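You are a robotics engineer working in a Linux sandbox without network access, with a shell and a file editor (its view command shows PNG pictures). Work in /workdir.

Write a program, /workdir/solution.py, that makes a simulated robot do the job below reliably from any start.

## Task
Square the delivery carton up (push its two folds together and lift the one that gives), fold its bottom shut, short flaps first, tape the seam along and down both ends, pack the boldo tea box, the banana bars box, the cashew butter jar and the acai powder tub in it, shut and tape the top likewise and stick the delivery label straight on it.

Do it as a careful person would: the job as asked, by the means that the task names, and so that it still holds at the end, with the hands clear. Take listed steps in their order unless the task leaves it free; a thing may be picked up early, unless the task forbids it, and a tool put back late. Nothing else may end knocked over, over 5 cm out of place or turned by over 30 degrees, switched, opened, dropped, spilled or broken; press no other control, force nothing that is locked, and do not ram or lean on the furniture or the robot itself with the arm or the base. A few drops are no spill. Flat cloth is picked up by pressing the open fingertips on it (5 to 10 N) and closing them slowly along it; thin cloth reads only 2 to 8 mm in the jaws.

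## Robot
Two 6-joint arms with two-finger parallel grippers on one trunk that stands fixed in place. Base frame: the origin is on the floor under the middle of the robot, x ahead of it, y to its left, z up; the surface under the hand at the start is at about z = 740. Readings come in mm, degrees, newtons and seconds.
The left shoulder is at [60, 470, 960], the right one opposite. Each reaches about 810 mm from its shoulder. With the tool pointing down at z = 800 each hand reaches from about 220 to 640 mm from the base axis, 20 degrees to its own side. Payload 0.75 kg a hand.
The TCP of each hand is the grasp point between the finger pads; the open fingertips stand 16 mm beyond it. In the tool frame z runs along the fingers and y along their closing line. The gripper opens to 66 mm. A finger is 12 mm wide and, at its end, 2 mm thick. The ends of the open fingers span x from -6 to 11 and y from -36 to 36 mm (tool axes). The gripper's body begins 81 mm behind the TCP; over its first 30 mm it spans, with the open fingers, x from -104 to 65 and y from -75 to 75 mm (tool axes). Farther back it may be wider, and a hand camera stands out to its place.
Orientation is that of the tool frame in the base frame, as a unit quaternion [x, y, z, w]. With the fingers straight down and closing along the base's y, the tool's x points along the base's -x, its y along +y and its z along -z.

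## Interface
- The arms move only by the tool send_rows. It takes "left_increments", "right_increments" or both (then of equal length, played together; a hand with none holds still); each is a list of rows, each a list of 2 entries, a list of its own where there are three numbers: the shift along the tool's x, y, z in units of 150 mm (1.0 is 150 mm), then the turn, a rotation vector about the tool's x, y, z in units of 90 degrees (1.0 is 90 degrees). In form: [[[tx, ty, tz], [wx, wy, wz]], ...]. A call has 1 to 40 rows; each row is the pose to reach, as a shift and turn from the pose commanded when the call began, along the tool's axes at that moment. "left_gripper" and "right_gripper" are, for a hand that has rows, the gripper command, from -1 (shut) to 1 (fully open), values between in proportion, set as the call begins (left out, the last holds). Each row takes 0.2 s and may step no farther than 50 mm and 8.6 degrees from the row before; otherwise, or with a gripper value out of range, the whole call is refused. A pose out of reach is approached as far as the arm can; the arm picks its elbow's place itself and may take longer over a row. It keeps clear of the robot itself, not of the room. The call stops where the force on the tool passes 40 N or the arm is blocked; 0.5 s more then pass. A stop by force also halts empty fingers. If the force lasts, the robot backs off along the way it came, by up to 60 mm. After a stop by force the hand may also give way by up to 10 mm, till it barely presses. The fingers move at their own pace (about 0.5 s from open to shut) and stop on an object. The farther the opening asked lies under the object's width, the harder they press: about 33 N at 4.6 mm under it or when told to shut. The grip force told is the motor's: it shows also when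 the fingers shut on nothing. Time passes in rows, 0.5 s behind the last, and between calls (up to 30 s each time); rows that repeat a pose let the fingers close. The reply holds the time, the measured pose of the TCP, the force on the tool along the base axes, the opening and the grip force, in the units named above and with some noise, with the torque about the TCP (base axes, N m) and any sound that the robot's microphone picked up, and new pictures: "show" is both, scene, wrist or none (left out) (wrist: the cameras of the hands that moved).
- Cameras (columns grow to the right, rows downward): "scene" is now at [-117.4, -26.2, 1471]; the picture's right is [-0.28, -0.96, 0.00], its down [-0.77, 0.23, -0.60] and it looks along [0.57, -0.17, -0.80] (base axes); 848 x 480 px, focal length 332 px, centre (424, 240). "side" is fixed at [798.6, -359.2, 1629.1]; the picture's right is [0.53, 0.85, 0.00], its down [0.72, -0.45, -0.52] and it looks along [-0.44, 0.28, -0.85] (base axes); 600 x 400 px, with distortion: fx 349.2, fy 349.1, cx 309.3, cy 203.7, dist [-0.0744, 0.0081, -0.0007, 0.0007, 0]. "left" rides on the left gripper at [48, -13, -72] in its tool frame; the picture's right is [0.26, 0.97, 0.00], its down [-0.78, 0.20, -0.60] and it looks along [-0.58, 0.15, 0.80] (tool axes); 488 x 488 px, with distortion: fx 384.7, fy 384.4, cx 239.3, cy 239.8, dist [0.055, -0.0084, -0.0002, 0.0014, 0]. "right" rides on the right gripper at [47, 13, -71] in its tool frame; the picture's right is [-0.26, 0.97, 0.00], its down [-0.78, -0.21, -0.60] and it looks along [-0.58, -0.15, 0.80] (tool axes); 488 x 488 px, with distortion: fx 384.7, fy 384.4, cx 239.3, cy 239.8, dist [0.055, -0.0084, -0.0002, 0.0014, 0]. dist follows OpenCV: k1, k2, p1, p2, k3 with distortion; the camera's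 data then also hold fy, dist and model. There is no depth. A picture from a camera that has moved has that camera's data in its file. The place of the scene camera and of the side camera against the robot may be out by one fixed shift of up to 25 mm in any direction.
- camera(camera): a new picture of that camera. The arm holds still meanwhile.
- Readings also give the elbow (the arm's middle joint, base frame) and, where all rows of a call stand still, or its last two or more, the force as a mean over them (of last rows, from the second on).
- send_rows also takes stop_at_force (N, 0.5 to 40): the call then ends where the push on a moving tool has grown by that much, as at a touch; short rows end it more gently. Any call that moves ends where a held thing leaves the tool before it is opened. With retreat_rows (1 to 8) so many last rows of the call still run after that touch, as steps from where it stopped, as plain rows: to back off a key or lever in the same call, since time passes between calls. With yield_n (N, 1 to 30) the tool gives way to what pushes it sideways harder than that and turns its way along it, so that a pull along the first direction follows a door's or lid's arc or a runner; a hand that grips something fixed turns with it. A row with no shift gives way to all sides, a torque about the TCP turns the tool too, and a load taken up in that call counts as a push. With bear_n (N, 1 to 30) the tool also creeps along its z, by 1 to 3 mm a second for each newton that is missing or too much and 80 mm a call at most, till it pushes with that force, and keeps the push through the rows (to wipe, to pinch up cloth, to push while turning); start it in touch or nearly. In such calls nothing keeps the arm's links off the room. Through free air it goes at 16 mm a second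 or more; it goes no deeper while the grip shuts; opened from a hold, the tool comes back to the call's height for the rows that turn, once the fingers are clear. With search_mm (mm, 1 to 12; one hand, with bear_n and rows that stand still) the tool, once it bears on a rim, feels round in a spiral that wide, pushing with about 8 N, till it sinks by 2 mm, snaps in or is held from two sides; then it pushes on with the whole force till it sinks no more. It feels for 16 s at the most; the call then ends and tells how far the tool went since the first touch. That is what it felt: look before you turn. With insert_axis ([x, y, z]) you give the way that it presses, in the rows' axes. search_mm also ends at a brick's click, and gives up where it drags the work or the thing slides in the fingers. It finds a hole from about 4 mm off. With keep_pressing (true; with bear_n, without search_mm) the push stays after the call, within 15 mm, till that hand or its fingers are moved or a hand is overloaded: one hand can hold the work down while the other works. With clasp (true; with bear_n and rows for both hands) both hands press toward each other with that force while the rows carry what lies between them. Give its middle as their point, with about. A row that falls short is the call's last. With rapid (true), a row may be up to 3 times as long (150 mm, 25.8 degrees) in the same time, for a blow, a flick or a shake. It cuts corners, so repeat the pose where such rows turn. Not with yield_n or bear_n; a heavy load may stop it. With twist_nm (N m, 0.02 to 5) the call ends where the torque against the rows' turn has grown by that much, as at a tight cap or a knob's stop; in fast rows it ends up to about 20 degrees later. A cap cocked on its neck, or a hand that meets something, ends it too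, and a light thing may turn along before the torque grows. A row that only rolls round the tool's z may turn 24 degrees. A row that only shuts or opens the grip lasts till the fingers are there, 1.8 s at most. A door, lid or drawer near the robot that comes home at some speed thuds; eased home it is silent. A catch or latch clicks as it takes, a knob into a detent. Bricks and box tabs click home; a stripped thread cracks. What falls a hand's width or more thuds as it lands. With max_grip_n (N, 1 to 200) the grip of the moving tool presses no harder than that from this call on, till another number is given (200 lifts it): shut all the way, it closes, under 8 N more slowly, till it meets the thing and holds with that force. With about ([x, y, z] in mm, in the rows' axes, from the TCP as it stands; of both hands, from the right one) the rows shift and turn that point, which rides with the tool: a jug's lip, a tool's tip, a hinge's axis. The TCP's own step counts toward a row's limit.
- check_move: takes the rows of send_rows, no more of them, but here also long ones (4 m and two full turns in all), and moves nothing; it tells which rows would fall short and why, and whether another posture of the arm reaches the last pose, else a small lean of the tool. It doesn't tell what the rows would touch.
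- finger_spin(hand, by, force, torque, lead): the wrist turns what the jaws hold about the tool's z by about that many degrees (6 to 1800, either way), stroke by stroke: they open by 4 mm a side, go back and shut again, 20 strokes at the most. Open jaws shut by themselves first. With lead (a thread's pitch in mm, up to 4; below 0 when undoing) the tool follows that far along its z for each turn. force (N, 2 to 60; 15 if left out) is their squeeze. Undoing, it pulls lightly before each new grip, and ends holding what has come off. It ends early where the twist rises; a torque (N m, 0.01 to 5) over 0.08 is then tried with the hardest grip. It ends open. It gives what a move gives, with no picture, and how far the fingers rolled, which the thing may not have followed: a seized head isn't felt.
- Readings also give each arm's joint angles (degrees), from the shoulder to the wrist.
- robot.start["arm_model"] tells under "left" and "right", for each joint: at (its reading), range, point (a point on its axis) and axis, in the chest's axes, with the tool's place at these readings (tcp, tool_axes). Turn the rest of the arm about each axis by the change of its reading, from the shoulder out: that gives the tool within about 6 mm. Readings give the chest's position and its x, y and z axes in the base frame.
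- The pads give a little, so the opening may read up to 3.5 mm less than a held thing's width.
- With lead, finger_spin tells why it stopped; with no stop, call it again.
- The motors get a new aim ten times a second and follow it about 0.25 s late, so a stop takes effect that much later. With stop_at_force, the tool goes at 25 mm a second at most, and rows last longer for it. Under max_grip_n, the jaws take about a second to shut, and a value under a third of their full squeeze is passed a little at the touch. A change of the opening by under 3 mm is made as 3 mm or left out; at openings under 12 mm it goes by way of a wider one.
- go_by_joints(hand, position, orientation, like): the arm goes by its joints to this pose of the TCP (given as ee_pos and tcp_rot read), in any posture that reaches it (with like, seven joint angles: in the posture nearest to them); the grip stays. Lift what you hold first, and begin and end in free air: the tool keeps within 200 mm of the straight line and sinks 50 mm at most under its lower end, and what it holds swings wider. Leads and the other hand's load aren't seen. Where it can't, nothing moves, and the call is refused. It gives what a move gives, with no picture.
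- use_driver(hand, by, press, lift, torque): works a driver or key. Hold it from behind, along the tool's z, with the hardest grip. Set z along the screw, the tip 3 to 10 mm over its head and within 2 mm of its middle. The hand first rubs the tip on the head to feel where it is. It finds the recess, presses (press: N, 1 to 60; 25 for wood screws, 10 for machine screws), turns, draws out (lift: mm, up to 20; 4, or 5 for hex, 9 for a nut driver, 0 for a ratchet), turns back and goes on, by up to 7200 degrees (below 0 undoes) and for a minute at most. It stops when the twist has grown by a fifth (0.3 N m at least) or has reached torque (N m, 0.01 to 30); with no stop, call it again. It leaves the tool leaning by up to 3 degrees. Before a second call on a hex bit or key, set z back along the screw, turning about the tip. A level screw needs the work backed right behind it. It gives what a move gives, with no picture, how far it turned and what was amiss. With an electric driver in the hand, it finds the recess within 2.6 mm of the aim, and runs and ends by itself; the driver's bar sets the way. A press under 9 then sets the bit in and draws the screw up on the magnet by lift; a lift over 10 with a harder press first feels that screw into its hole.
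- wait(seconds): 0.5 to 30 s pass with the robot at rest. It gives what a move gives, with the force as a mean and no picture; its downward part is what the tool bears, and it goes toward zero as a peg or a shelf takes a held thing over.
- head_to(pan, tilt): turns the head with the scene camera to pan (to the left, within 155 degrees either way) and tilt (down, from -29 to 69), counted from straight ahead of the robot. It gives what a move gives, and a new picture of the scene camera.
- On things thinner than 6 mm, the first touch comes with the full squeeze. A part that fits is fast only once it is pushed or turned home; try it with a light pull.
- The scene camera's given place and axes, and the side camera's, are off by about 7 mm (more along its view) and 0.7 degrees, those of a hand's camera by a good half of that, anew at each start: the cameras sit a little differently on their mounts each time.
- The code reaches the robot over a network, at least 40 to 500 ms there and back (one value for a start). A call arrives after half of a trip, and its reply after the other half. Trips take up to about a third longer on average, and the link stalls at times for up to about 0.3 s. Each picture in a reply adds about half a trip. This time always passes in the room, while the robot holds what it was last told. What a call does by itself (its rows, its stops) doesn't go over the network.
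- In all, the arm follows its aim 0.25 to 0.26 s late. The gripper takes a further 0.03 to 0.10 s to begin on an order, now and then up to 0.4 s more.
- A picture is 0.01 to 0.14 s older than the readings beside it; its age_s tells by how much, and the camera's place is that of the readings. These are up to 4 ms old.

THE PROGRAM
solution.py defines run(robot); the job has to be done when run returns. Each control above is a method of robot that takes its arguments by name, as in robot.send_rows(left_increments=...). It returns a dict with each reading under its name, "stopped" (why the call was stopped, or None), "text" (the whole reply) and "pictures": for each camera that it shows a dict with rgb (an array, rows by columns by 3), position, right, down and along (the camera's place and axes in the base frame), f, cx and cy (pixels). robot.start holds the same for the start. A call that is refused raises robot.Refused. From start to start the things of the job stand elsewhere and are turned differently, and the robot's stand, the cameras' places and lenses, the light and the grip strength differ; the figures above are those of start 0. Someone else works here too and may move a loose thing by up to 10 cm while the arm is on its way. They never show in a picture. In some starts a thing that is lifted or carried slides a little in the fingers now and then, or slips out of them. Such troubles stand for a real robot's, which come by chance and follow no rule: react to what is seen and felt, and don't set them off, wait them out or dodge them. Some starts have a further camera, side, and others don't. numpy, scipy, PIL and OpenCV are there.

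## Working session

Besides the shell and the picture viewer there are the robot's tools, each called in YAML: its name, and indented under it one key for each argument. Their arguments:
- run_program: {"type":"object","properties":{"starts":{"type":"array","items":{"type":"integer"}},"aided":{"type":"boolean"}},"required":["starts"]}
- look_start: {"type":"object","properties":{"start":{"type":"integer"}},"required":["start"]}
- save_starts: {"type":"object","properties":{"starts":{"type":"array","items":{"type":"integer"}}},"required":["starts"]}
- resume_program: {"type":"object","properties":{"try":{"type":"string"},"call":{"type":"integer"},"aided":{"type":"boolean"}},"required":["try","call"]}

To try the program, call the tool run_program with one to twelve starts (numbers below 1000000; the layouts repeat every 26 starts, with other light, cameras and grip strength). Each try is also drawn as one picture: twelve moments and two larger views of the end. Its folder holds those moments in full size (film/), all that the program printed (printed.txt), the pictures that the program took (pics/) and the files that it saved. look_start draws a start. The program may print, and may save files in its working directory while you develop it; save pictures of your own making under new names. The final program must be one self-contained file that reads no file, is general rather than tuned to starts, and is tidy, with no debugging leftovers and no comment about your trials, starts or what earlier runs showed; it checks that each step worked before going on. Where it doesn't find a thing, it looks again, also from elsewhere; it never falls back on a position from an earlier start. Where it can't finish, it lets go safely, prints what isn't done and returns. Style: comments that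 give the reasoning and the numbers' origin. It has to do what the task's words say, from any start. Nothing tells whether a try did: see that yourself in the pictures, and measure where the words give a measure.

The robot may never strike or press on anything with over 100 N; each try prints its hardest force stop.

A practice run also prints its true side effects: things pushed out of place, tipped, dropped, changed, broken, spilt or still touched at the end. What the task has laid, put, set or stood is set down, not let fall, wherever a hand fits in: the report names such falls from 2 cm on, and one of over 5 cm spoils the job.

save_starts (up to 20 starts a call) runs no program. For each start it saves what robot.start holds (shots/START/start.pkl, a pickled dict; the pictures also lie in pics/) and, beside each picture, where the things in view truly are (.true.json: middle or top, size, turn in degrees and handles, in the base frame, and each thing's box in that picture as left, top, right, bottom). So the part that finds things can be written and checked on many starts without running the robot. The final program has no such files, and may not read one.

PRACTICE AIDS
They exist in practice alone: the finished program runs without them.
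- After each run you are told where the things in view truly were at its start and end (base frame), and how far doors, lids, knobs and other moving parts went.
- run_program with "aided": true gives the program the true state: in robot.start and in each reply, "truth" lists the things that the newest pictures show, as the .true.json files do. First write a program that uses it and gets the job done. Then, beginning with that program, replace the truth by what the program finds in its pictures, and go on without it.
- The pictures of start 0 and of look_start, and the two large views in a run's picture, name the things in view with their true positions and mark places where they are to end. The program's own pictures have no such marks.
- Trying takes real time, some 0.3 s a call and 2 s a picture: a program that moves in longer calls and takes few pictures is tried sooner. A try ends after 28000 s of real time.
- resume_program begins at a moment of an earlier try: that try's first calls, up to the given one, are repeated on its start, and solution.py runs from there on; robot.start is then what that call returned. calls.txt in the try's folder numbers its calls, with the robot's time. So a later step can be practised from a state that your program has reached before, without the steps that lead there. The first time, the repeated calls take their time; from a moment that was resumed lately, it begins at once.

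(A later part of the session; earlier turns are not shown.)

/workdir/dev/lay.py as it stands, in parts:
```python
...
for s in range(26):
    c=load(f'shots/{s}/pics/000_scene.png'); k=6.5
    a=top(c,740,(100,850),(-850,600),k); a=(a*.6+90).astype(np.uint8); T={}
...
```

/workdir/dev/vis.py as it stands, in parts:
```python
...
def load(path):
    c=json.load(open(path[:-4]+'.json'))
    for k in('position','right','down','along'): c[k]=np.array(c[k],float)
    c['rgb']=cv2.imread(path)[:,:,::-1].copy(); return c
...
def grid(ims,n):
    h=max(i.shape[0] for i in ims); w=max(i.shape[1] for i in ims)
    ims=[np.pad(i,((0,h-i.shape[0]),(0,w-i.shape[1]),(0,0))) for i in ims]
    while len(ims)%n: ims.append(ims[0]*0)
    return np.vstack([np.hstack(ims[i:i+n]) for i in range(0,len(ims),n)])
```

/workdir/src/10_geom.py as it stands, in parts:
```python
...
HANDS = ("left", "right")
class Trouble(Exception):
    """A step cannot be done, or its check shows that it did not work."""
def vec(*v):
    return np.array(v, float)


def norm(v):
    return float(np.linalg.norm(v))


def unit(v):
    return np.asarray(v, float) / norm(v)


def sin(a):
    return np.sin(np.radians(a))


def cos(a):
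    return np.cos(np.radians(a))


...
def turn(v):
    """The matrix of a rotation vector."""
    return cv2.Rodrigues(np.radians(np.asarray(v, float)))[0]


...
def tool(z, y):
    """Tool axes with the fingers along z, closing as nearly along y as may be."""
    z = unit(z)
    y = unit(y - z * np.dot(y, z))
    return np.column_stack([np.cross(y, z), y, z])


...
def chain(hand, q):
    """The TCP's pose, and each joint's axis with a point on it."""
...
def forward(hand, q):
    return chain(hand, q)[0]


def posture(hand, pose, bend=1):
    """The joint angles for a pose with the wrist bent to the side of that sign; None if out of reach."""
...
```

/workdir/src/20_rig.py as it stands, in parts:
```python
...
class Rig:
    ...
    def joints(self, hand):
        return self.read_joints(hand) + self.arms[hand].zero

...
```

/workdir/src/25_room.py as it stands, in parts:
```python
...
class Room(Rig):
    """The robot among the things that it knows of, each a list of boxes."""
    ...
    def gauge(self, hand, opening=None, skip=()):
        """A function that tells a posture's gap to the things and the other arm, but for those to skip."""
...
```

View /workdir/v/a.png

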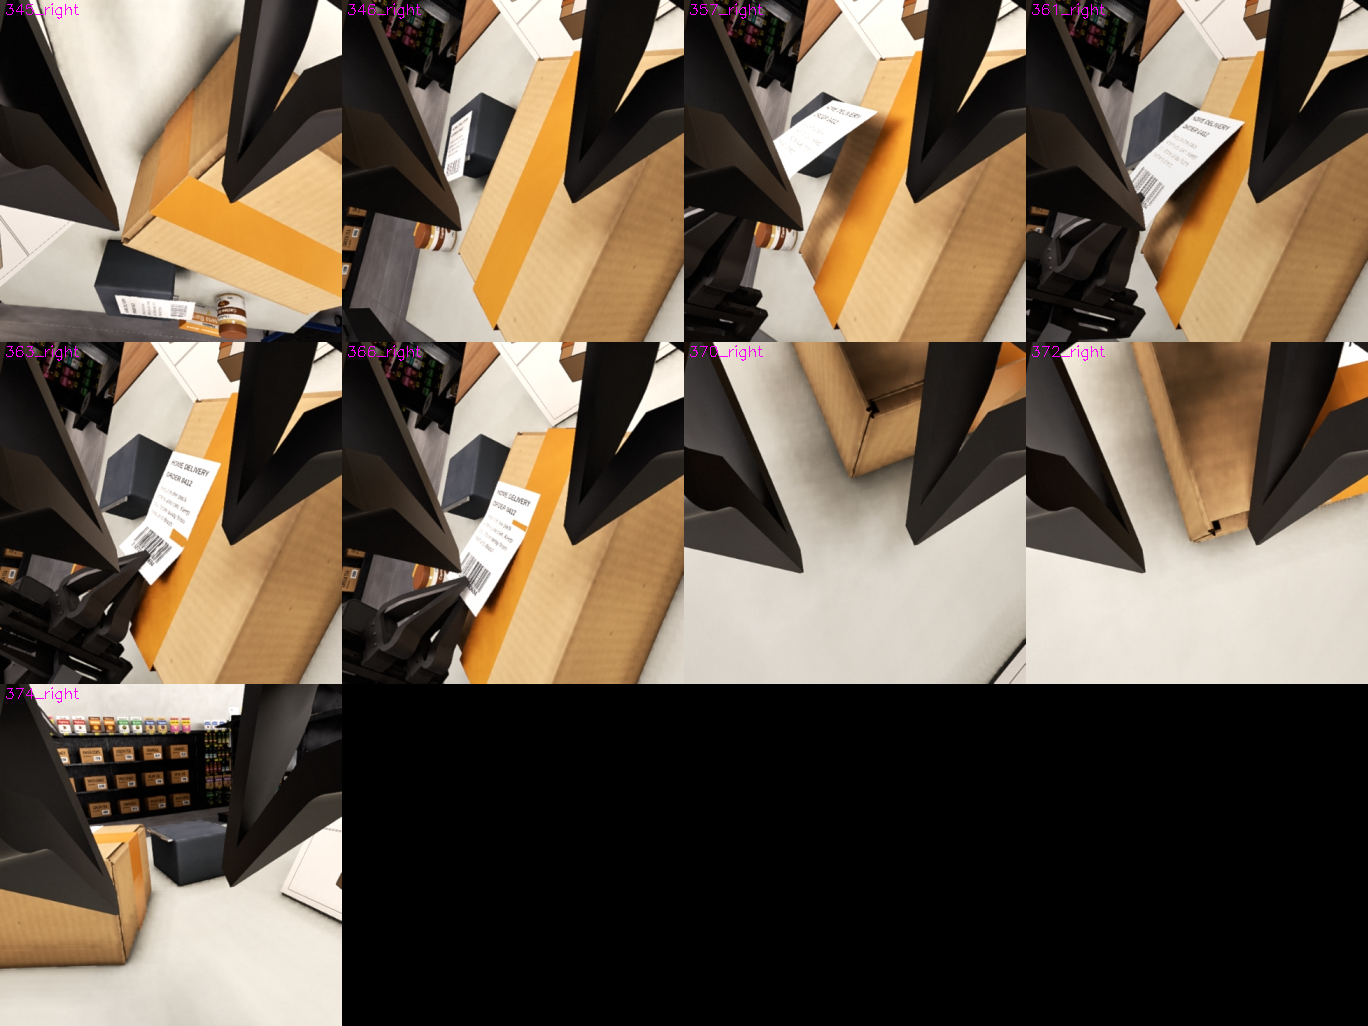

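```bash
cd /workdir
cat dev/e3.py dev/sfm.py dev/ba.py dev/fit.py; python3 -c "
import pickle,numpy as np
np.set_printoptions(precision=0,suppress=True,linewidth=200)
for s in range(26):
    d=pickle.load(open(f'shots/{s}/start.pkl','rb')); p=d['pictures']; c=p['scene']
    print(s,np.array(d['left_ee_pos']),np.array(d['right_ee_pos']),d['head pan, tilt'] if 'head pan, tilt' in d else '',np.array(c['position']),round(c['f']),c['rgb'].shape[:2],'dist' in c,round(p['left']['f']),p['left']['rgb'].shape[:2],np.array(p['side']['position']) if 'side' in p else '')
print(d.keys()); print({k:v for k,v in p['left'].items() if k!='rgb'})
"
```

```text
def go(b,h,q):
    p,R=fk(h,q)
    b.last=b.r.go_by_joints(hand=h,position=p.tolist(),orientation=Rot.from_matrix(R).as_quat().tolist(),like=np.insert(q,2,0).tolist()); b.cmd[h]=(p,R); return b.last
def run(robot):
    b=Bot(robot); rng=np.random.default_rng(1); log=[]
    for h,o in(('right','left'),('left','right')):
        sg=1 if h=='left' else -1
        r=go(b,o,np.array([0,0,80,0,90,0.])); print([l for l in r['text'].split('\n') if not l.startswith(('left_','right_'))])
        n=0
        for k in range(3000):
            if n>=36: break
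            p=np.array([rng.uniform(330,500),sg*rng.uniform(-60,450),rng.uniform(920,1050)])
            tgt=np.array([rng.uniform(450,750),rng.uniform(-300,100),rng.uniform(740,850)])
            R=frame(tgt-p,[0,1,0])@Rz(rng.uniform(-100,100))@Ry(35)
            if R[2,2]>0.0: continue
            q0=six(b.last[h+'_joint angles'])
            Q=ik(h,p,R)
            if not Q: continue
            q=min(Q,key=lambda q:np.abs(q-q0).sum())
            if abs(q[4])<12 or abs(q[3])>150 or abs(q[5])>160: continue
            if max(fk(h,q0+(q-q0)*t)[0][0] for t in np.linspace(0,1,15))>570 or min(fk(h,q0+(q-q0)*t)[0][2] for t in np.linspace(0,1,15))<880: continue
            t0=time.time()
            try: r=go(b,h,q)
            except robot.Refused as e: print('refused',e); continue
            t1=time.time(); pic=robot.camera(camera=h); n+=1
            r=dict(r); r['pictures']=pic['pictures']; r['pictures'][h]['rgb']=cv2.imencode('.jpg',r['pictures'][h]['rgb'],[1,97])[1]
            log.append((h,q,r))
            print(h,n,q,six(r[h+'_joint angles'])-q,r['stopped'],r['time_s'],round(t1-t0,1),round(time.time()-t1,1))
        pickle.dump(log,open('cal.pkl','wb'))
exec(open('/workdir/dev/lib0.py').read())
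import sys,itertools
log=pickle.load(open(sys.argv[1],'rb'))
sift=cv2.SIFT_create(1200,contrastThreshold=0.02)
F=[]
for h,q,r in log:
    c=r['pictures'][h]; im=cv2.imdecode(c['rgb'],1); g=cv2.cvtColor(im,cv2.COLOR_RGB2GRAY)
    k,d=sift.detectAndCompute(g,None); uv=np.array([p.pt for p in k])
    K=np.array([[c['f'],0,c['cx']],[0,c['fy'],c['cy']],[0,0,1]])
    xy=cv2.undistortPoints(uv[:,None]+0.25,K,c['dist'])[:,0]
    d=np.sqrt(d/d.sum(1,keepdims=True)); F.append((xy,d.astype(np.float32),np.column_stack([c['right'],c['down'],c['along']]),c['position']))
par={}
def find(a):
    while par.setdefault(a,a)!=a: par[a]=par[par[a]]; a=par[a]
    return a
npair=0
for i,j in itertools.combinations(range(len(F)),2):
    S=F[i][1]@F[j][1].T; b=S.argmax(1); s1=S.max(1); back=S.argmax(0); S[np.arange(len(b)),b]=-1; s2=S.max(1)
    ok=np.where((np.sqrt(np.maximum(2-2*s1,0))<0.75*np.sqrt(2-2*s2))&(back[b]==np.arange(len(b))))[0]
    if len(ok)<15: continue
    a=np.c_[F[i][0][ok],np.ones(len(ok))]@F[i][2].T; c=np.c_[F[j][0][b[ok]],np.ones(len(ok))]@F[j][2].T
    E,m=cv2.findEssentialMat(F[i][0][ok],F[j][0][b[ok]],np.eye(3),cv2.RANSAC,0.999,1/385)
    if m is None or m.sum()<15: continue
    npair+=1
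    for k in ok[m[:,0]>0]: par[find((i,k))]=find((j,b[k]))
tr={}
for a in list(par): tr.setdefault(find(a),[]).append(a)
tracks=[[(i,F[i][0][k]) for i,k in t] for t in tr.values() if len(t)>=4 and len(set(i for i,k in t))==len(t)]
print(npair,len(tracks),np.bincount([i for t in tracks for i,_ in t],minlength=len(F)))
pickle.dump(tracks,open(sys.argv[1]+'.tr','wb'))
exec(open('/workdir/dev/lib0.py').read())
import sys
from scipy.sparse import coo_matrix,diags
from scipy.sparse.linalg import spsolve
log=pickle.load(open(sys.argv[1],'rb')); tracks=pickle.load(open(sys.argv[1]+'.tr','rb'))
R0=np.array([Rot.from_matrix(np.column_stack([r['pictures'][h][k] for k in('right','down','along')])).as_matrix() for h,q,r in log]); P0=np.array([r['pictures'][h]['position'] for h,q,r in log])
R=R0.copy();P=P0.copy(); N=len(R)
def tri(t):
    A=np.zeros((3,3));b=np.zeros(3)
    for i,xy in t:
        d=unit(R[i]@[*xy,1]); M=np.eye(3)-np.outer(d,d); A+=M;b+=M@P[i]
    X=np.linalg.solve(A+1e-9*np.eye(3),b)
    e=[(R[i].T@(X-P[i])) for i,_ in t]
    if min(v[2] for v in e)<80: return X,9
    return X,np.median([np.linalg.norm(v[:2]/v[2]-xy) for v,(i,xy) in zip(e,t)])
def skew(v):
    o=np.zeros(len(v)); return np.array([[o,-v[:,2],v[:,1]],[v[:,2],o,-v[:,0]],[-v[:,1],v[:,0],o]]).transpose(2,0,1)
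for thr,sc in((.1,10),(.02,2),(.004,.7)):
    T=[(t,tri(t)) for t in tracks]; T=[(t,X) for t,(X,e) in T if e<thr]
    X=np.array([x for _,x in T]); ci=np.array([i for t,_ in T for i,_ in t]); pi=np.array([k for k,(t,_) in enumerate(T) for _ in t]); ob=np.array([xy for t,_ in T for _,xy in t]); M=len(ci)
    for it in range(10):
        d=X[pi]-P[ci]; v=np.einsum('nji,nj->ni',R[ci],d); v[:,2]=np.maximum(v[:,2],20); e=(v[:,:2]/v[:,2:]-ob)*385
        w=1/np.sqrt(1+(e**2).sum(1)/sc**2)
        J=np.zeros((M,2,3)); J[:,0,0]=J[:,1,1]=1/v[:,2]; J[:,:,2]=-v[:,:2]/v[:,2:]**2; J=J*385*w[:,None,None]@R[ci].transpose(0,2,1)
        JJ=np.concatenate([-J,J@skew(d),J],2); cols=np.c_[ci[:,None]*6+np.arange(6),N*6+pi[:,None]*3+np.arange(3)]
        A=coo_matrix((JJ.ravel(),(np.repeat(np.arange(2*M),9),np.repeat(cols,2,0).ravel())),shape=(2*M,N*6+3*len(X))).tocsr()
        pw=np.r_[np.tile([1/100.]*3+[1/.06**2]*3,N)*0.05,np.full(3*len(X),1e-6)]
        pr=np.r_[np.c_[P-P0,Rot.from_matrix(R@R0.transpose(0,2,1)).as_rotvec()].ravel(),np.zeros(3*len(X))]
        s=-spsolve((A.T@A+diags(pw)).tocsc(),A.T@(e*w[:,None]).ravel()+pw*pr,permc_spec='MMD_AT_PLUS_A')
        c=s[:6*N].reshape(N,6); P+=c[:,:3]; R=Rot.from_rotvec(c[:,3:]).as_matrix()@R; X+=s[6*N:].reshape(-1,3)
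    print(len(X),np.median(np.linalg.norm(e,axis=1)))
cnt=np.bincount(ci[np.linalg.norm(e,axis=1)<1],minlength=N)
pickle.dump((R,P,R0,P0,cnt,X),open(sys.argv[1]+'.ba','wb'))
for i in range(0,N,3): print(log[i][0],log[i][1],P[i]-P0[i],ang(R[i]@R0[i].T),cnt[i])
exec(open('/workdir/dev/lib0.py').read())
import sys
from scipy.optimize import least_squares
np.set_printoptions(precision=2)
log=pickle.load(open(sys.argv[1],'rb')); R,P,R0,P0,cnt,X=pickle.load(open(sys.argv[1]+'.ba','rb'))
def tau(h,q):
    p,Rt,ax,pt=chain(h,q); ms=[(0.8,(pt[1]+pt[2])/2,2),(0.9,(pt[2]+pt[3])/2,3),(0.8,pt[3]+Rt@[-5,0,85],6)]
    return np.array([sum(m*9.81e-3*np.cross(c-pt[j],[0,0,-1])@ax[j] for m,c,n in ms if j<n) for j in range(6)])
D=[]
for i,(h,qc,r) in enumerate(log):
    if cnt[i]<30: continue
    Rt=Rot.from_quat(r[h+'_tcp_rot']).as_matrix(); pt=np.array(r[h+'_ee_pos']); q=six(r[h+'_joint angles']); p,Rf=fk(h,q)
    D.append((i,h,q,tau(h,q),Rf.T@(P0[i]-p),Rf.T@R0[i],q-qc))
def res(x,mode):
    G=rv(x[:3]); out=[]
    for i,h,q,t,mp,mR,e in D:
        y=x[7:].reshape(2,-1)[int(h=='right')]
        d=y[:6].copy()
        if 'c' in mode: d+=y[12:18]*t
        if 'b' in mode: d+=y[18:24]*np.tanh(t/0.1)
        if 'e' in mode: d+=y[24:30]*np.tanh(e/0.1)
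        if 's' in mode: d+=y[30:36]*np.sin(np.radians(q))+y[36:42]*np.cos(np.radians(q))
        if 'g' in mode: d+=y[42:48]*q/100
        p,Rt=fk(h,q+d); pc=p+Rt@(mp+y[6:9]); Rc=Rt@rv(y[9:12])@mR
        out+=list((G@(P[i]-[400,0,900])*(1+x[6]/100)+[400,0,900]+x[3:6]-pc))+list(ang(G@R[i]@Rc.T)*7)
    return np.r_[out,x*0.1]
for mode in('',):
    s=least_squares(res,np.zeros(7+96),args=(mode,),method='lm',max_nfev=600); e=res(s.x,mode)[:6*len(D)].reshape(-1,6)
    print(mode,'rms pos',e[:,:3].std(0),'ang',e[:,3:].std(0)/7,'gauge',s.x[:7])
    for y in s.x[7:].reshape(2,-1): print('   ',*[v for v in y.reshape(-1,6) if np.abs(v).max()>1e-4])
0 [343.  81. 973.] [ 391. -289. 1050.] [-16.3, 53.5] [-117.  -26. 1471.] 332 (480, 848) False 385 (488, 488) [ 799. -359. 1629.]
1 [ 282.   58. 1052.] [ 346. -234. 1057.] [-12.5, 47.7] [-108.  -22. 1481.] 306 (480, 848) False 385 (488, 488) [ 246.  556. 1367.]
2 [ 307.  174. 1099.] [338. -97. 972.] [-5.0, 44.9] [-102.   -9. 1486.] 325 (480, 848) False 385 (488, 488) [-170. -842. 2170.]
3 [ 342.   84. 1007.] [ 382. -265. 1067.] [-2.2, 49.2] [-108.   -4. 1478.] 354 (480, 848) False 385 (488, 488) [ 806. -426. 1572.]
4 [ 350.   36. 1003.] [ 359. -266. 1005.] [-0.4, 54.7] [-116.   -1. 1469.] 399 (480, 848) False 385 (488, 488) [ -19.  561. 1843.]
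5 [ 336.  110. 1030.] [ 362. -206. 1032.] [11.8, 56.6] [-120.   18. 1466.] 303 (480, 848) False 385 (488, 488) [  -25. -1079.  2141.]
6 [ 350.   34. 1004.] [ 382. -304. 1058.] [7.8, 44.5] [-103.   14. 1486.] 319 (480, 848) False 385 (488, 488) [  62. -818. 1555.]
7 [388. 622. 962.] [ 407. -410. 1016.] [-16.5, 58.0] [-124.  -25. 1464.] 327 (480, 848) False 385 (488, 488) [ 678. -891. 1426.]
8 [ 321.  149. 1059.] [ 320. -148. 1012.] [-7.3, 56.0] [-118.  -11. 1467.] 331 (480, 848) False 385 (488, 488) [ 161. -656. 1450.]
9 [ 262.  124. 1073.] [ 368. -197. 1028.] [-1.8, 41.4] [ -98.   -3. 1492.] 372 (480, 848) False 385 (488, 488) [ 873.  562. 1430.]
10 [ 282.   56. 1058.] [ 313. -162. 1084.] [-9.0, 56.1] [-119.  -14. 1467.] 322 (480, 848) False 385 (488, 488) [ 114.  784. 1752.]
11 [ 258.  130. 1099.] [ 392. -139.  971.] [-4.8, 57.1] [-119.   -7. 1465.] 291 (480, 848) False 385 (488, 488) [1030.  428. 1392.]
12 [ 425.  757. 1000.] [ 404. -229. 1010.] [15.9, 45.5] [-107.   28. 1485.] 335 (480, 848) False 385 (488, 488) [ 513.  949. 1641.]
13 [351.  15. 970.] [ 420. -317. 1061.] [9.2, 59.0] [-123.   14. 1462.] 307 (480, 848) False 385 (488, 488) [ 851.  396. 1904.]
14 [ 324.  142. 1030.] [ 340.  -91. 1033.] [-11.4, 57.7] [-122.  -17. 1464.] 334 (480, 848) False 385 (488, 488) [1112. -358. 1400.]
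15 [343.  82. 998.] [ 394. -293. 1021.] [13.6, 54.6] [-118.   22. 1469.] 316 (480, 848) False 385 (488, 488) [1001. -395. 1531.]
16 [ 348.  231. 1034.] [342. -80. 997.] [-6.0, 60.4] [-125.   -9. 1460.] 378 (480, 848) False 385 (488, 488) [ -35.  375. 1579.]
17 [345.  66. 971.] [ 361. -209. 1038.] [15.4, 49.0] [-111.   26. 1478.] 312 (480, 848) False 385 (488, 488) [1100.   -4. 1396.]
18 [ 340.   94. 1028.] [ 373. -280. 1073.] [7.4, 55.9] [-118.   12. 1467.] 371 (480, 848) False 385 (488, 488) [1295.  190. 1638.]
19 [ 270.  105. 1065.] [ 330. -124. 1017.] [-12.5, 53.6] [-116.  -20. 1471.] 393 (480, 848) False 385 (488, 488) [ 955. -309. 1544.]
20 [ 336.  249. 1069.] [340. -91. 997.] [-0.7, 38.2] [ -95.   -1. 1498.] 308 (480, 848) False 385 (488, 488) [1138.  308. 1330.]
21 [348.  53. 970.] [ 344. -280.  996.] [2.4, 57.8] [-120.    4. 1464.] 361 (480, 848) False 385 (488, 488) [ 911.   20. 1662.]
22 [352.   6. 970.] [ 374. -384. 1047.] [-24.5, 51.0] [-119.  -40. 1475.] 365 (480, 848) False 385 (488, 488) [ 826. -577. 1556.]
23 [351.  22. 970.] [ 400. -336. 1027.] [-18.3, 46.7] [-110.  -32. 1482.] 364 (480, 848) False 385 (488, 488) [ 906.   94. 1612.]
24 [ 323.  141. 1047.] [ 322. -143. 1046.] [-12.1, 57.1] [-121.  -18. 1465.] 367 (480, 848) False 385 (488, 488) [ 554.  432. 1620.]
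25 [ 324.  140. 1011.] [ 322. -144. 1033.] [14.2, 42.6] [-103.   26. 1490.] 316 (480, 848) False 385 (488, 488) [ 603. -573. 1608.]
dict_keys(['stopped', 'text', 'time_s', 'left_ee_pos', 'left_tcp_rot', 'left_ft_force', 'left_moment', 'left_opening', 'left_gripper_force', 'left_joint angles', 'left_elbow', 'right_ee_pos', 'right_tcp_rot', 'right_ft_force', 'right_moment', 'right_opening', 'right_gripper_force', 'right_joint angles', 'right_elbow', 'chest position', 'chest axes', 'head pan, tilt', 'pictures', 'arm_model'])
{'position': array([ 275.,  127., 1085.]), 'right': array([-0.,  1.,  0.]), 'down': array([1., 0., 1.]), 'along': array([ 1.,  0., -1.]), 'f': 384.7, 'cx': 239.3, 'cy': 239.8, 'fy': 384.4, 'dist': array([ 0., -0., -0.,  0.,  0.]), 'model': 'radial', 'age_s': 0.051}
```

```bash
cd /workdir && rm -f v/a.png; cat dev/lay.py; python3 dev/lay.py; ls -t v | head -3; python3 - <<'E'
import sys,cv2; sys.path.insert(0,'dev'); from vis import *
ims=[]
for s in (1,2,4,7,9,12,14,17,20):
    a=cv2.resize(cv2.imread(f'shots/{s}/pics/000_scene.png'),None,fx=.75,fy=.75,interpolation=cv2.INTER_AREA); cv2.putText(a,str(s),(4,20),0,.8,(255,0,255),2); ims.append(a)
cv2.imwrite('v/b.png',grid(ims,3))
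E
```

```text
import json,glob,sys,numpy as np,cv2
sys.path.insert(0,'dev'); from vis import *
ims=[]
for s in range(26):
    c=load(f'shots/{s}/pics/000_scene.png'); k=6.5
    a=top(c,740,(100,850),(-850,600),k); a=(a*.6+90).astype(np.uint8); T={}
    for f in glob.glob(f'shots/{s}/pics/*.true.json'):
        for t in json.load(open(f))['things']: T[t['name']]=t
    px=lambda p:(int((600-p[1])/k),int((850-p[0])/k))
    def box(c,sz,yaw,col):
        R=np.array([[np.cos(np.radians(yaw)),np.sin(np.radians(yaw))],[-np.sin(np.radians(yaw)),np.cos(np.radians(yaw))]])
        cv2.polylines(a,[np.array([px(np.array(c[:2])+np.array([i*sz[0]/2,j*sz[1]/2])@R) for i,j in((1,1),(1,-1),(-1,-1),(-1,1))])],True,col,1)
    for n,t in T.items():
        if 'size' in t and 'centre' in t and 'carton' not in n: box(t['centre'],t['size'],t['yaw'],(0,0,255) if 'lab' in n or 'leaf' in n else (255,0,0))
    for x in(200,400,600):
        for y in(-400,-200,0,200,400): cv2.circle(a,px((x,y)),1,(0,0,0) if y else (0,160,0),-1)
    cv2.putText(a,str(s),(2,12),0,.45,(255,0,255),1); ims.append(np.pad(a,((1,1),(1,1),(0,0))))
cv2.imwrite('v/a.png',cv2.resize(grid(ims,4),None,fx=1.6,fy=1.6))
a.png
b.png
m2.png
```

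View /workdir/v/b.png

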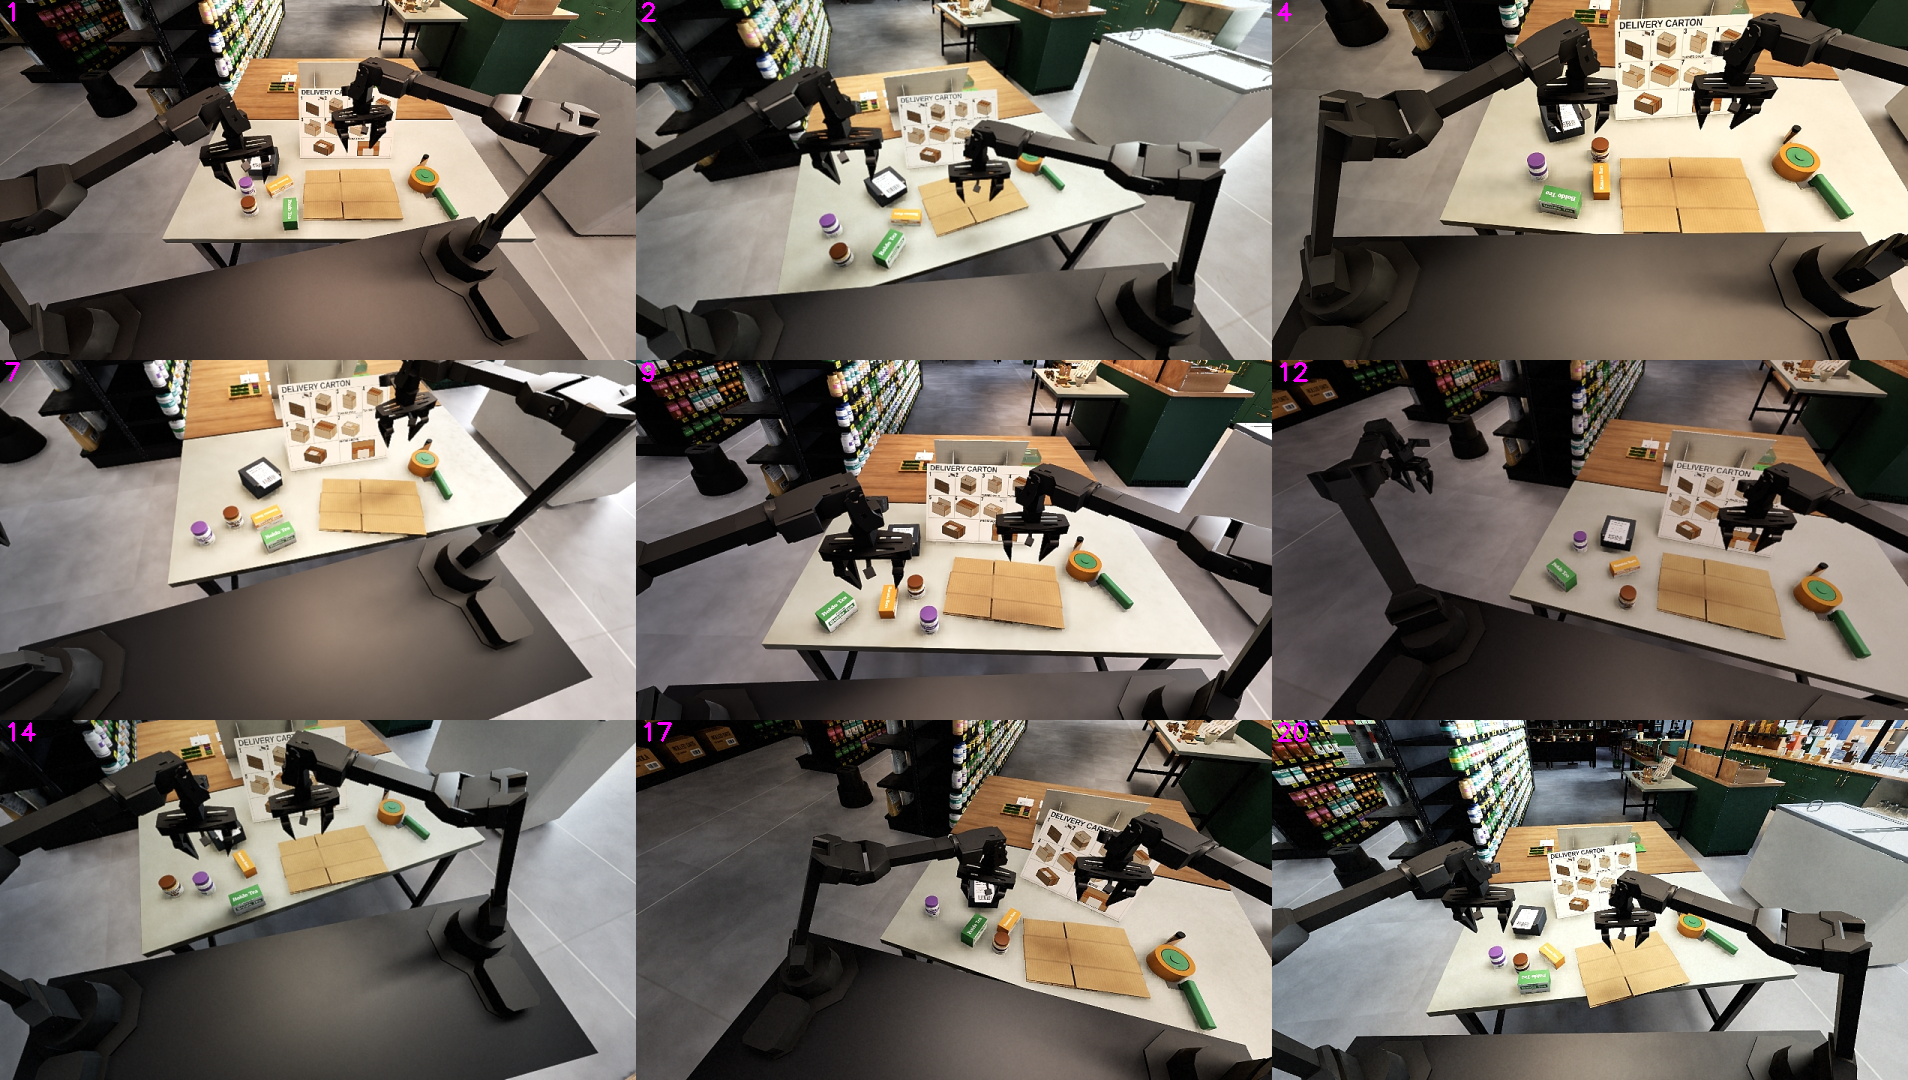

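View /workdir/v/a.png

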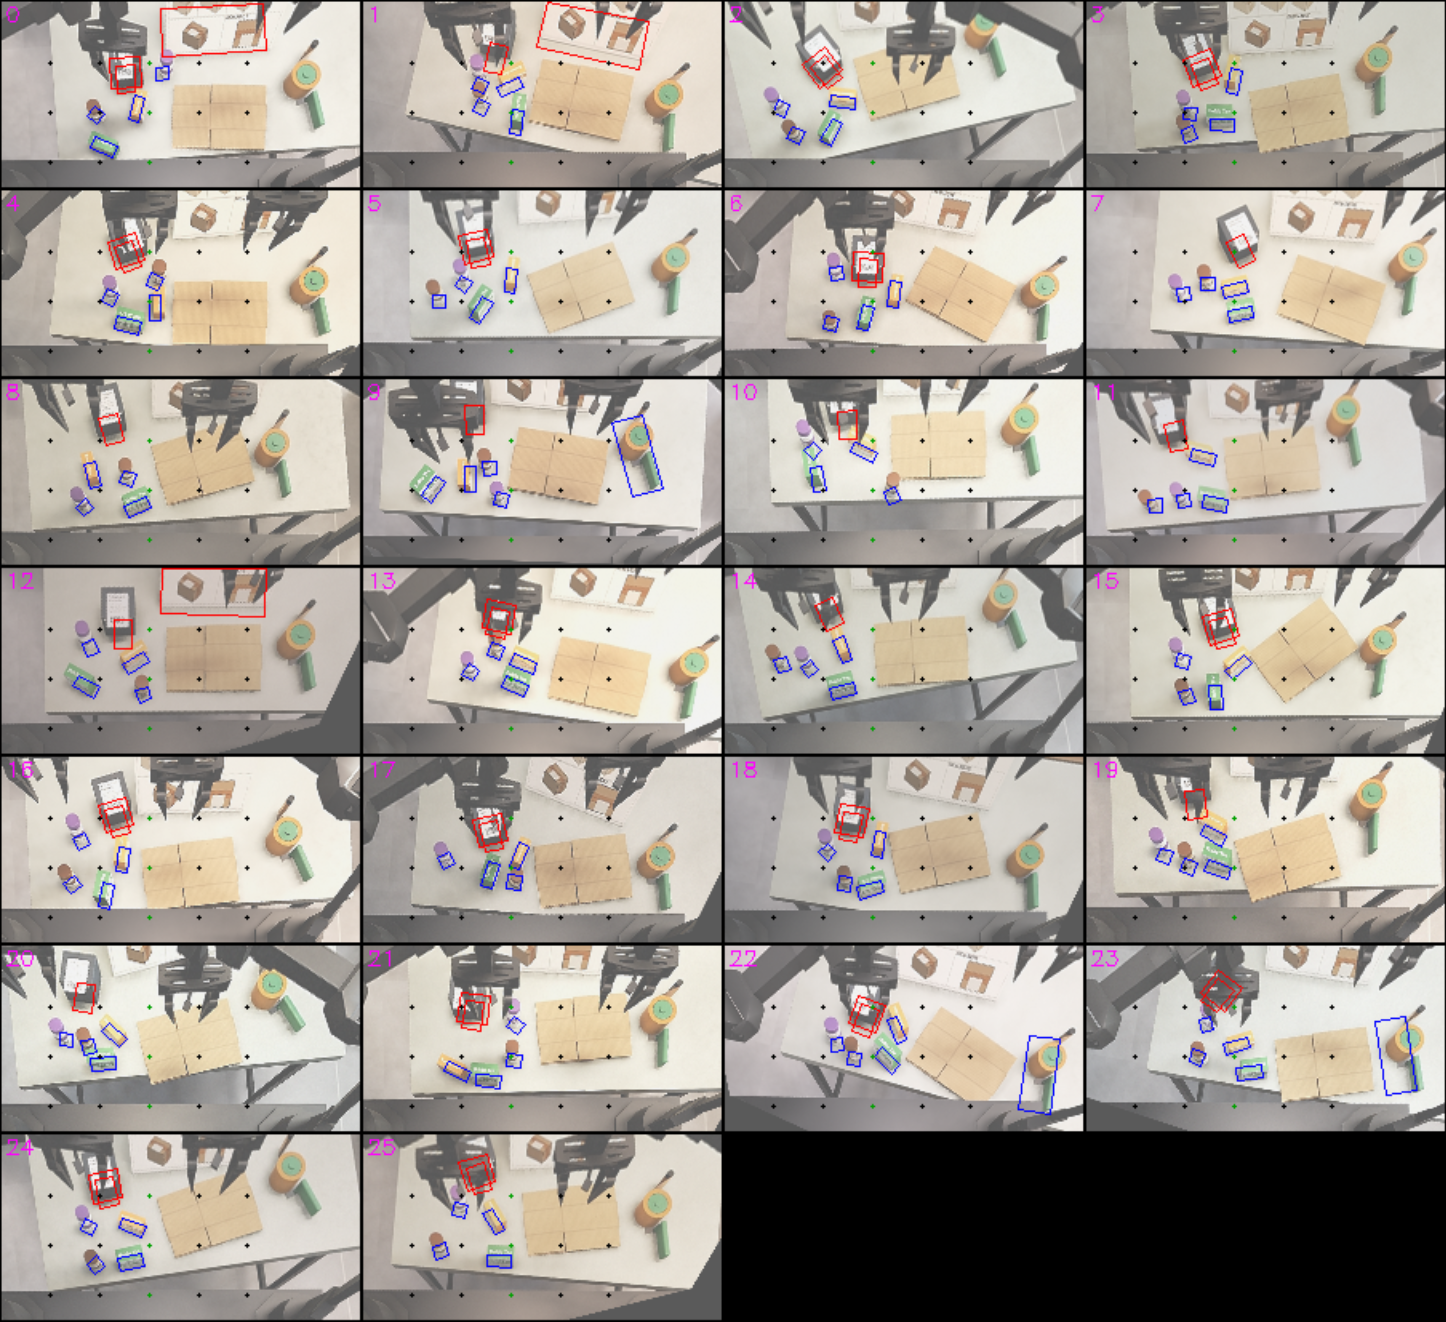

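```bash
cd /workdir && cat > src/30_sight.py <<'E'
# --------------------------------------------------------------- calibration
# What is unknown at a start, with its likely size: for each arm the six joints'
# zeros, and for each camera its shift and turn along its own axes.
DOUBT = {"left": vec(1, 1, 1, 2, 2, 2, 3, 3, 6, 0.5, 0.5, 0.5), "scene": vec(*[1] * 6, 15, 15, 18, 0.7, 0.7, 0.7)}
DOUBT["right"] = DOUBT["left"]


class View:
    """A picture and its camera, whose given place is corrected by the calibration."""

    def __init__(self, name, picture, joints):
        self.name, self.rgb, self.joints = name, picture["rgb"], joints
        axes = np.column_stack([picture[axis] for axis in ("right", "down", "along")])
        self.given = vec(*picture["position"]), Rotation.from_matrix(axes).as_matrix()
        self.eye, self.axes = self.given
        self.focal = vec(picture["f"], picture.get("fy", picture["f"]))
        self.centre = vec(picture["cx"], picture["cy"]) - 0.5  # counted from the first pixel's middle
        self.dist = vec(*picture.get("dist", np.zeros(5)))

    def correct(self, errors):
        zero, shift, tilt = np.split(errors[self.name], (6, 9))
        self.eye, self.axes = self.given[0] + self.given[1] @ shift, self.given[1] @ turn(tilt)
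        if self.name in HANDS:
            q = self.joints[self.name]
            (p0, R0), (p, R) = forward(self.name, q), forward(self.name, q + zero)
            self.eye, self.axes = p + R @ R0.T @ (self.eye - p0), R @ R0.T @ self.axes
        return self

    def project(self, points):
        d = (points - self.eye) @ self.axes
        x, y = np.moveaxis(np.clip(d[..., :2] / np.maximum(d[..., 2:], 1), -1.6, 1.6), -1, 0)
        k1, k2, p1, p2, k3 = self.dist
        r = x * x + y * y
        s = 1 + r * (k1 + r * (k2 + r * k3)) + 2 * (p1 * y + p2 * x)
        return np.stack([x * s + p2 * r, y * s + p1 * r], -1) * self.focal + self.centre

    def rays(self, pixels):
        xy = cv2.undistortPoints(((pixels - self.centre) / self.focal)[:, None], np.eye(3), self.dist)[:, 0]
        rays = np.c_[xy, np.ones(len(xy))] @ self.axes.T
        return rays / np.linalg.norm(rays, axis=1, keepdims=True)


def skew_of(a, b, base):
    """By what angle two rays, from cameras a base apart, miss each other."""
    u, v = np.cross(base, a), np.cross(base, b)
    return np.degrees((u * b).sum(-1) / np.sqrt((u * u).sum(-1) + (v * v).sum(-1) + 1e-9))


def calibrate(views):
    """The errors (as in DOUBT) at which the rays to like spots in the pictures meet, and how many do by view."""
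    sift, spots, looks = cv2.SIFT_create(2500, contrastThreshold=0.015), [], []
    for view in views:
        keys, look = sift.detectAndCompute(cv2.cvtColor(view.rgb, cv2.COLOR_RGB2GRAY), None)
        spots.append(view.rays(np.array([key.pt for key in keys]) - 0.25) @ view.axes)  # SIFT's own shift
        looks.append(np.sqrt(look / (look.sum(1, keepdims=True) + 1e-9)))

    def errors_of(x):
        return {name: part * DOUBT[name] for name, part in zip(DOUBT, x.reshape(3, -1))}

    def pairs_within(limit):
        for (i, a), (j, b) in itertools.combinations(enumerate(views), 2):
            u, v, base = spots[i] @ a.axes.T, spots[j] @ b.axes.T, unit(b.eye - a.eye)
            # Rays that meet lie in one plane with the base and draw together ahead.
            may = (np.abs(np.cross(base, u) @ v.T) < sin(limit)) & ((u @ base)[:, None] - v @ base > -sin(limit))
            like = np.where(may, looks[i] @ looks[j].T, 0)
            rows, best = np.arange(len(u)), like.argmax(1)
            first, mutual = like[rows, best], like.argmax(0)[best] == rows
            like[rows, best] = 0
            good = mutual & (1 - first < 0.55 * (1 - np.maximum(like.max(1), 0.85)))
            good &= np.linalg.norm(spots[i] - spots[j][best], axis=1) > 0.02  # the fingers ride along
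            if good.sum() >= 8:
                keep = rows[good][np.argsort(-first[good])[:120]]
                yield i, j, spots[i][keep], spots[j][best[keep]]

    def skews(x):
        placed = [view.correct(errors_of(x)) for view in views]
        return [skew_of(u @ placed[i].axes.T, v @ placed[j].axes.T, placed[j].eye - placed[i].eye)
                for i, j, u, v in pairs]

    x = np.zeros(36)
    for limit, scales in ((14, (3, 1.5, 0.7, 0.3, 0.15)), (1.2, (0.15, 0.06))):
        pairs = list(pairs_within(limit))
        if len(pairs) < len(views):
            raise Trouble("the cameras see too little in common")
        for scale in np.repeat(scales, 4):
            r = np.concatenate(skews(x))
            J = np.column_stack([(np.concatenate(skews(x + step)) - r) / 1e-3 for step in np.eye(36) * 1e-3])
            weights = 0.3 / scale ** 2 / (1 + (r / scale) ** 2) ** 2
            x = x - np.linalg.solve(J.T * weights @ J + np.eye(36), J.T @ (weights * r) + x)
    met = np.zeros(len(views), int)
    for (i, j, _, _), r in zip(pairs, skews(x)):
        met[[i, j]] += (np.abs(r) < 0.1).sum()
    return errors_of(x), met


E
cat > dev/c1.py <<'E'
import glob,pickle,time,sys
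for f in sorted(glob.glob('src/*.py')): exec(open(f).read())
np.set_printoptions(precision=2,suppress=True,linewidth=170)
log=pickle.load(open('data/cal0.pkl','rb')); V=[]
for h,q,r in log:
    c=dict(r['pictures'][h]); c['rgb']=cv2.imdecode(c['rgb'],1); V.append(View(h,c,{h:np.delete(vec(*r[h+'_joint angles']),2)}))
S=View('scene',pickle.load(open('shots/0/start.pkl','rb'))['pictures']['scene'],{})
rng=np.random.default_rng(0); Z0={k:np.zeros(12) for k in DOUBT}
W={'left':[vec(69,55,59,113,-33,85),vec(48,55,58,67,35,94),vec(64,46,98,82,-62,52),vec(30,30,110,0,45,30)],'right':[vec(9,32,102,-63,-65,48),vec(78,25,140,15,-75,-67),vec(48,34,75,-32,66,-92),vec(-22,28,106,0,46,145)]}
for k in range(4):
    vs=[V[i] for i in np.r_[rng.choice(36,9,False),36+rng.choice(36,9,False)]]+[S]; t=time.time()
    E,met=calibrate([v.correct(Z0) for v in vs]); print(met,round(time.time()-t,1))
    for h in HANDS: print(' ',E[h],*[(forward(h,q+E[h][:6])[0]-forward(h,q)[0]).round(1) for q in W[h][:3]])
    print(' ',E['scene'][6:],S.project(np.array([[430,-160,850.],[300,200,740]])).ravel())
E
python3 dev/c1.py
```

```text
[485 615 542 561 682 561 751 600 613 269 801 714 678 709 666 471 612 598 148] 13.8
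  [ 0.57 -0.05  0.4  -1.98  0.44 -1.68 -1.5   1.8   5.34 -0.66 -0.14  0.11] [-5.6 -4.1  1. ] [-8.1 -0.5 -5.7] [-3.8 -7.7  1. ]
  [ -0.33   0.06   0.09   1.66   0.14  -0.74  -0.42  -1.93 -12.42  -0.02  -0.01   0.06] [ 4.9 -5.1  1.9] [ 7.3 -3.9 -1.8] [-2.7 -0.8 -3.6]
  [-11.     0.2    9.73  -0.12  -0.24   0.36] [418.73 205.42 287.45 309.67]
[577 905 596 830 673 593 930 786 673 167 699 225 658 127 153 460 250 625 211] 13.7
  [ 0.43 -0.01  0.43 -1.93  0.43 -1.6  -1.62  3.04  5.84 -0.56 -0.22  0.07] [-4.2 -3.1  0.2] [-6.8  0.5 -6.3] [-3.  -6.4  0.5]
  [ -0.35   0.12   0.02   1.63   0.14  -0.84  -1.17  -1.7  -12.53   0.02   0.06   0.14] [ 5.2 -5.2  1.6] [ 7.4 -3.6 -1.9] [-2.3 -0.8 -3.8]
  [-8.23  0.78  8.38 -0.09 -0.4   0.34] [418.56 205.39 287.54 309.31]
[794 604 464 575 301 855 803 680 782 774 759 702 100 548 710 653 526 542 218] 15.0
  [ 0.4   0.34  0.01 -2.05  0.42 -1.77 -2.06  1.81  5.79 -0.62 -0.16 -0.02] [-3.4 -3.9 -0.8] [-5.7  0.  -7.7] [-2.1 -7.7 -0.5]
  [ -0.5    0.21  -0.05   1.65   0.13  -0.77  -0.68  -2.08 -12.25   0.01   0.02   0.03] [ 6.1 -6.5  1.2] [ 8.7 -3.8 -2.3] [-1.3 -1.7 -4.3]
  [-6.62 -0.22  8.3  -0.11 -0.43  0.34] [418.08 205.67 287.09 309.59]
[932 666 668 457 791 708 432 855 810 419 581 322 517 531 755 288 356 488 198] 15.0
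  [ 0.43  0.12  0.21 -2.    0.44 -1.56 -2.12  2.26  4.84 -0.67 -0.19  0.14] [-3.9 -3.7  0.4] [-6.3  0.1 -6.4] [-2.6 -7.4  0.4]
  [ -0.37  -0.1    0.12   1.64   0.1   -0.85  -0.43  -2.69 -11.78  -0.06  -0.04   0.05] [ 4.8 -5.4  3.3] [ 7.5 -4.  -0.5] [-2.3 -1.  -2.3]
  [-9.59 -1.86  8.5  -0.18 -0.38  0.47] [418.92 205.96 288.17 310.24]
```

```bash
cd /workdir && cat > dev/c2.py <<'E'
import glob,pickle,time,sys
for f in sorted(glob.glob('src/*.py')): exec(open(f).read())
np.set_printoptions(precision=2,suppress=True,linewidth=170)
class F: start=pickle.load(open('shots/0/start.pkl','rb'))
rig=Room(F); rig.boxes['low']=[(vec(700,0,780),np.eye(3),vec(900,1500,40))]; rig.boxes['leaf']=[(vec(790,-150,900),np.eye(3),vec(200,500,130))]
gap=rig.gauge('right',66,('left',)); rng=np.random.default_rng(0)
CAM={'left':(vec(48,-13,-72),vec(-.58,.15,.80)),'right':(vec(47,13,-71),vec(-.58,-.15,.80))}
W={'left':[vec(69,55,59,113,-33,85),vec(48,55,58,67,35,94),vec(64,46,98,82,-62,52),vec(30,30,110,0,45,30),vec(55,50,85,40,30,0)],'right':[vec(9,32,102,-63,-65,48),vec(78,25,140,15,-75,-67),vec(48,34,75,-32,66,-92),vec(-22,28,106,0,46,145),vec(35,30,90,0,60,30),vec(5,30,120,70,50,0)]}
C={}
for k,h in enumerate(HANDS):
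    gap=rig.gauge(h,66,HANDS); C[h]=[]
    while len(C[h])<500:
        tgt=vec(690,-170,830) if rng.random()<.7 else vec(560,0,790)
        eye=vec(rng.uniform(130,480),rng.uniform(-480,350),rng.uniform(880,1300)); d=unit(tgt-eye)
        if d@unit(vec(.8,0,-.6))<cos(42) or not 300<norm(tgt-eye)<620: continue
        c,a=CAM[h]; R=turn(d*rng.uniform(0,360))@tool(d,Y)@tool(a,Y).T; q=posture(h,(eye-R@c,R),rng.choice([1,-1]))
        if q is None or abs(q[4])<20 or np.abs(q[[3,5]]).max()>155 or not -95<q[4]<112 or q[2]>160 or q[1]<-60 or gap(q)<35 or q[2]<58: continue
        q=q.round(); (p,R),ax,pt=chain(h,q); e=p+R@c; J=np.zeros((6,31)); r=np.radians(1)
        J[:3,12*k:12*k+6]=np.cross(ax,e-pt).T*r; J[3:,12*k:12*k+6]=ax.T; J[:3,12*k+6:12*k+9]=R; J[3:,12*k+9:12*k+12]=R
        J[:3,24:27]=np.eye(3); J[:3,27:30]=np.cross(np.eye(3),e-tgt*0-vec(600,-100,850)).T*r; J[3:,27:30]=np.eye(3); J[:3,30]=(e-vec(600,-100,850))/100
        B=tool(d,Y); L=norm(tgt-eye)*r; N=np.diag([.3]*3+[.03]*3)**2
        for b in B.T[:2]: v=np.r_[np.cross(b,-d)*L,b]*.1; N+=np.outer(v,v)
        C[h].append((q,J.T@np.linalg.inv(N)@J,tgt,eye))
G=[]
for k,h in enumerate(HANDS):
    for q in W[h]:
        (p,R),ax,pt=chain(h,q); J=np.zeros((3,31)); J[:,12*k:12*k+6]=np.cross(ax,p-pt).T*np.radians(1); G.append(J)
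G=np.vstack(G); P0=np.diag(1/np.r_[DOUBT['left'],DOUBT['left'],[100]*7]**2)
cost=lambda H:(np.trace(G@np.linalg.solve(H,G.T))/len(G)*3)**.5
for n in(8,10,12):
    sel=[(h,i) for h in HANDS for i in range(n)]; print(n,'random',cost(P0+sum(C[h][i][1] for h,i in sel)))
    for it in range(3):
        for k,(h,_) in enumerate(sel):
            H=P0+sum(C[g][i][1] for m,(g,i) in enumerate(sel) if m!=k); sel[k]=(h,min((i for i in range(500) if (h,i) not in sel[:k]+sel[k+1:]),key=lambda i:cost(H+C[h][i][1])))
    print(cost(P0+sum(C[h][i][1] for h,i in sel)))
    if n==10:
        for h in HANDS:
            Q=[C[h][i] for g,i in sel if g==h]; home=vec(0,-20,90,0,80,0); D=lambda a,b:np.abs(a-b).max()+150*(a[4]*b[4]<0)
            tot=lambda Q:sum(D(a,b) for a,b in zip([home]+[q[0] for q in Q],[q[0] for q in Q]+[home]))
            for _ in range(5000):
                i,j=sorted(rng.integers(0,n+1,2)); N=Q[:i]+Q[i:j][::-1]+Q[j:] if _%2 else Q[:i]+Q[j:]+Q[i:j]
                if tot(N)<=tot(Q): Q=N
            for q in Q: print(h,tuple(q[0].astype(int).tolist()),q[2],q[3].round())
E
python3 dev/c2.py
```

```text
8 random 0.6935409707484053
0.3441026941011754
10 random 0.5725003858827372
0.3081989078813996
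left (56, 45, 61, -38, 47, 7) [ 690. -170.  830.] [426.  37. 930.]
left (93, -25, 146, -54, 73, 28) [560.   0. 790.] [ 139.  332. 1012.]
left (5, 0, 148, -79, -76, 147) [560.   0. 790.] [ 267.  314. 1023.]
left (74, 42, 65, 104, -61, 47) [560.   0. 790.] [ 335.  -92. 1047.]
left (77, 43, 67, 132, -65, -125) [ 690. -170.  830.] [239. -31. 918.]
left (3, -40, 140, -97, -64, -139) [560.   0. 790.] [ 237.  330. 1197.]
left (92, -35, 150, -106, 51, -97) [560.   0. 790.] [ 137.  219. 1152.]
left (74, 50, 60, -83, 70, -112) [560.   0. 790.] [ 347.  -78. 1022.]
left (27, 19, 73, 32, 87, 3) [560.   0. 790.] [ 387.  207. 1113.]
left (27, 29, 66, 64, 66, 26) [ 690. -170.  830.] [ 458.  122. 1143.]
right (-29, -25, 141, 59, 86, -41) [ 690. -170.  830.] [ 222. -443. 1065.]
right (-40, -23, 146, 72, 97, -21) [ 690. -170.  830.] [ 219. -453. 1096.]
right (35, 18, 77, 41, 46, 93) [560.   0. 790.] [ 456.  -86. 1160.]
right (83, -43, 157, 72, -53, 70) [ 690. -170.  830.] [ 167. -263. 1139.]
right (60, 42, 63, 140, -67, -79) [ 690. -170.  830.] [383.   6. 942.]
right (-18, 10, 113, -121, -83, 133) [ 690. -170.  830.] [ 370. -465. 1023.]
right (93, -17, 156, -60, 83, 47) [ 690. -170.  830.] [ 146. -382.  975.]
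right (55, 47, 58, -52, 93, 10) [ 690. -170.  830.] [ 405. -130.  967.]
right (100, -17, 133, -93, 76, -80) [560.   0. 790.] [ 136. -179. 1174.]
right (64, 36, 63, -59, 74, -77) [560.   0. 790.] [ 412.  -53. 1086.]
12 random 0.4883794138744873
0.28066863215070187
```

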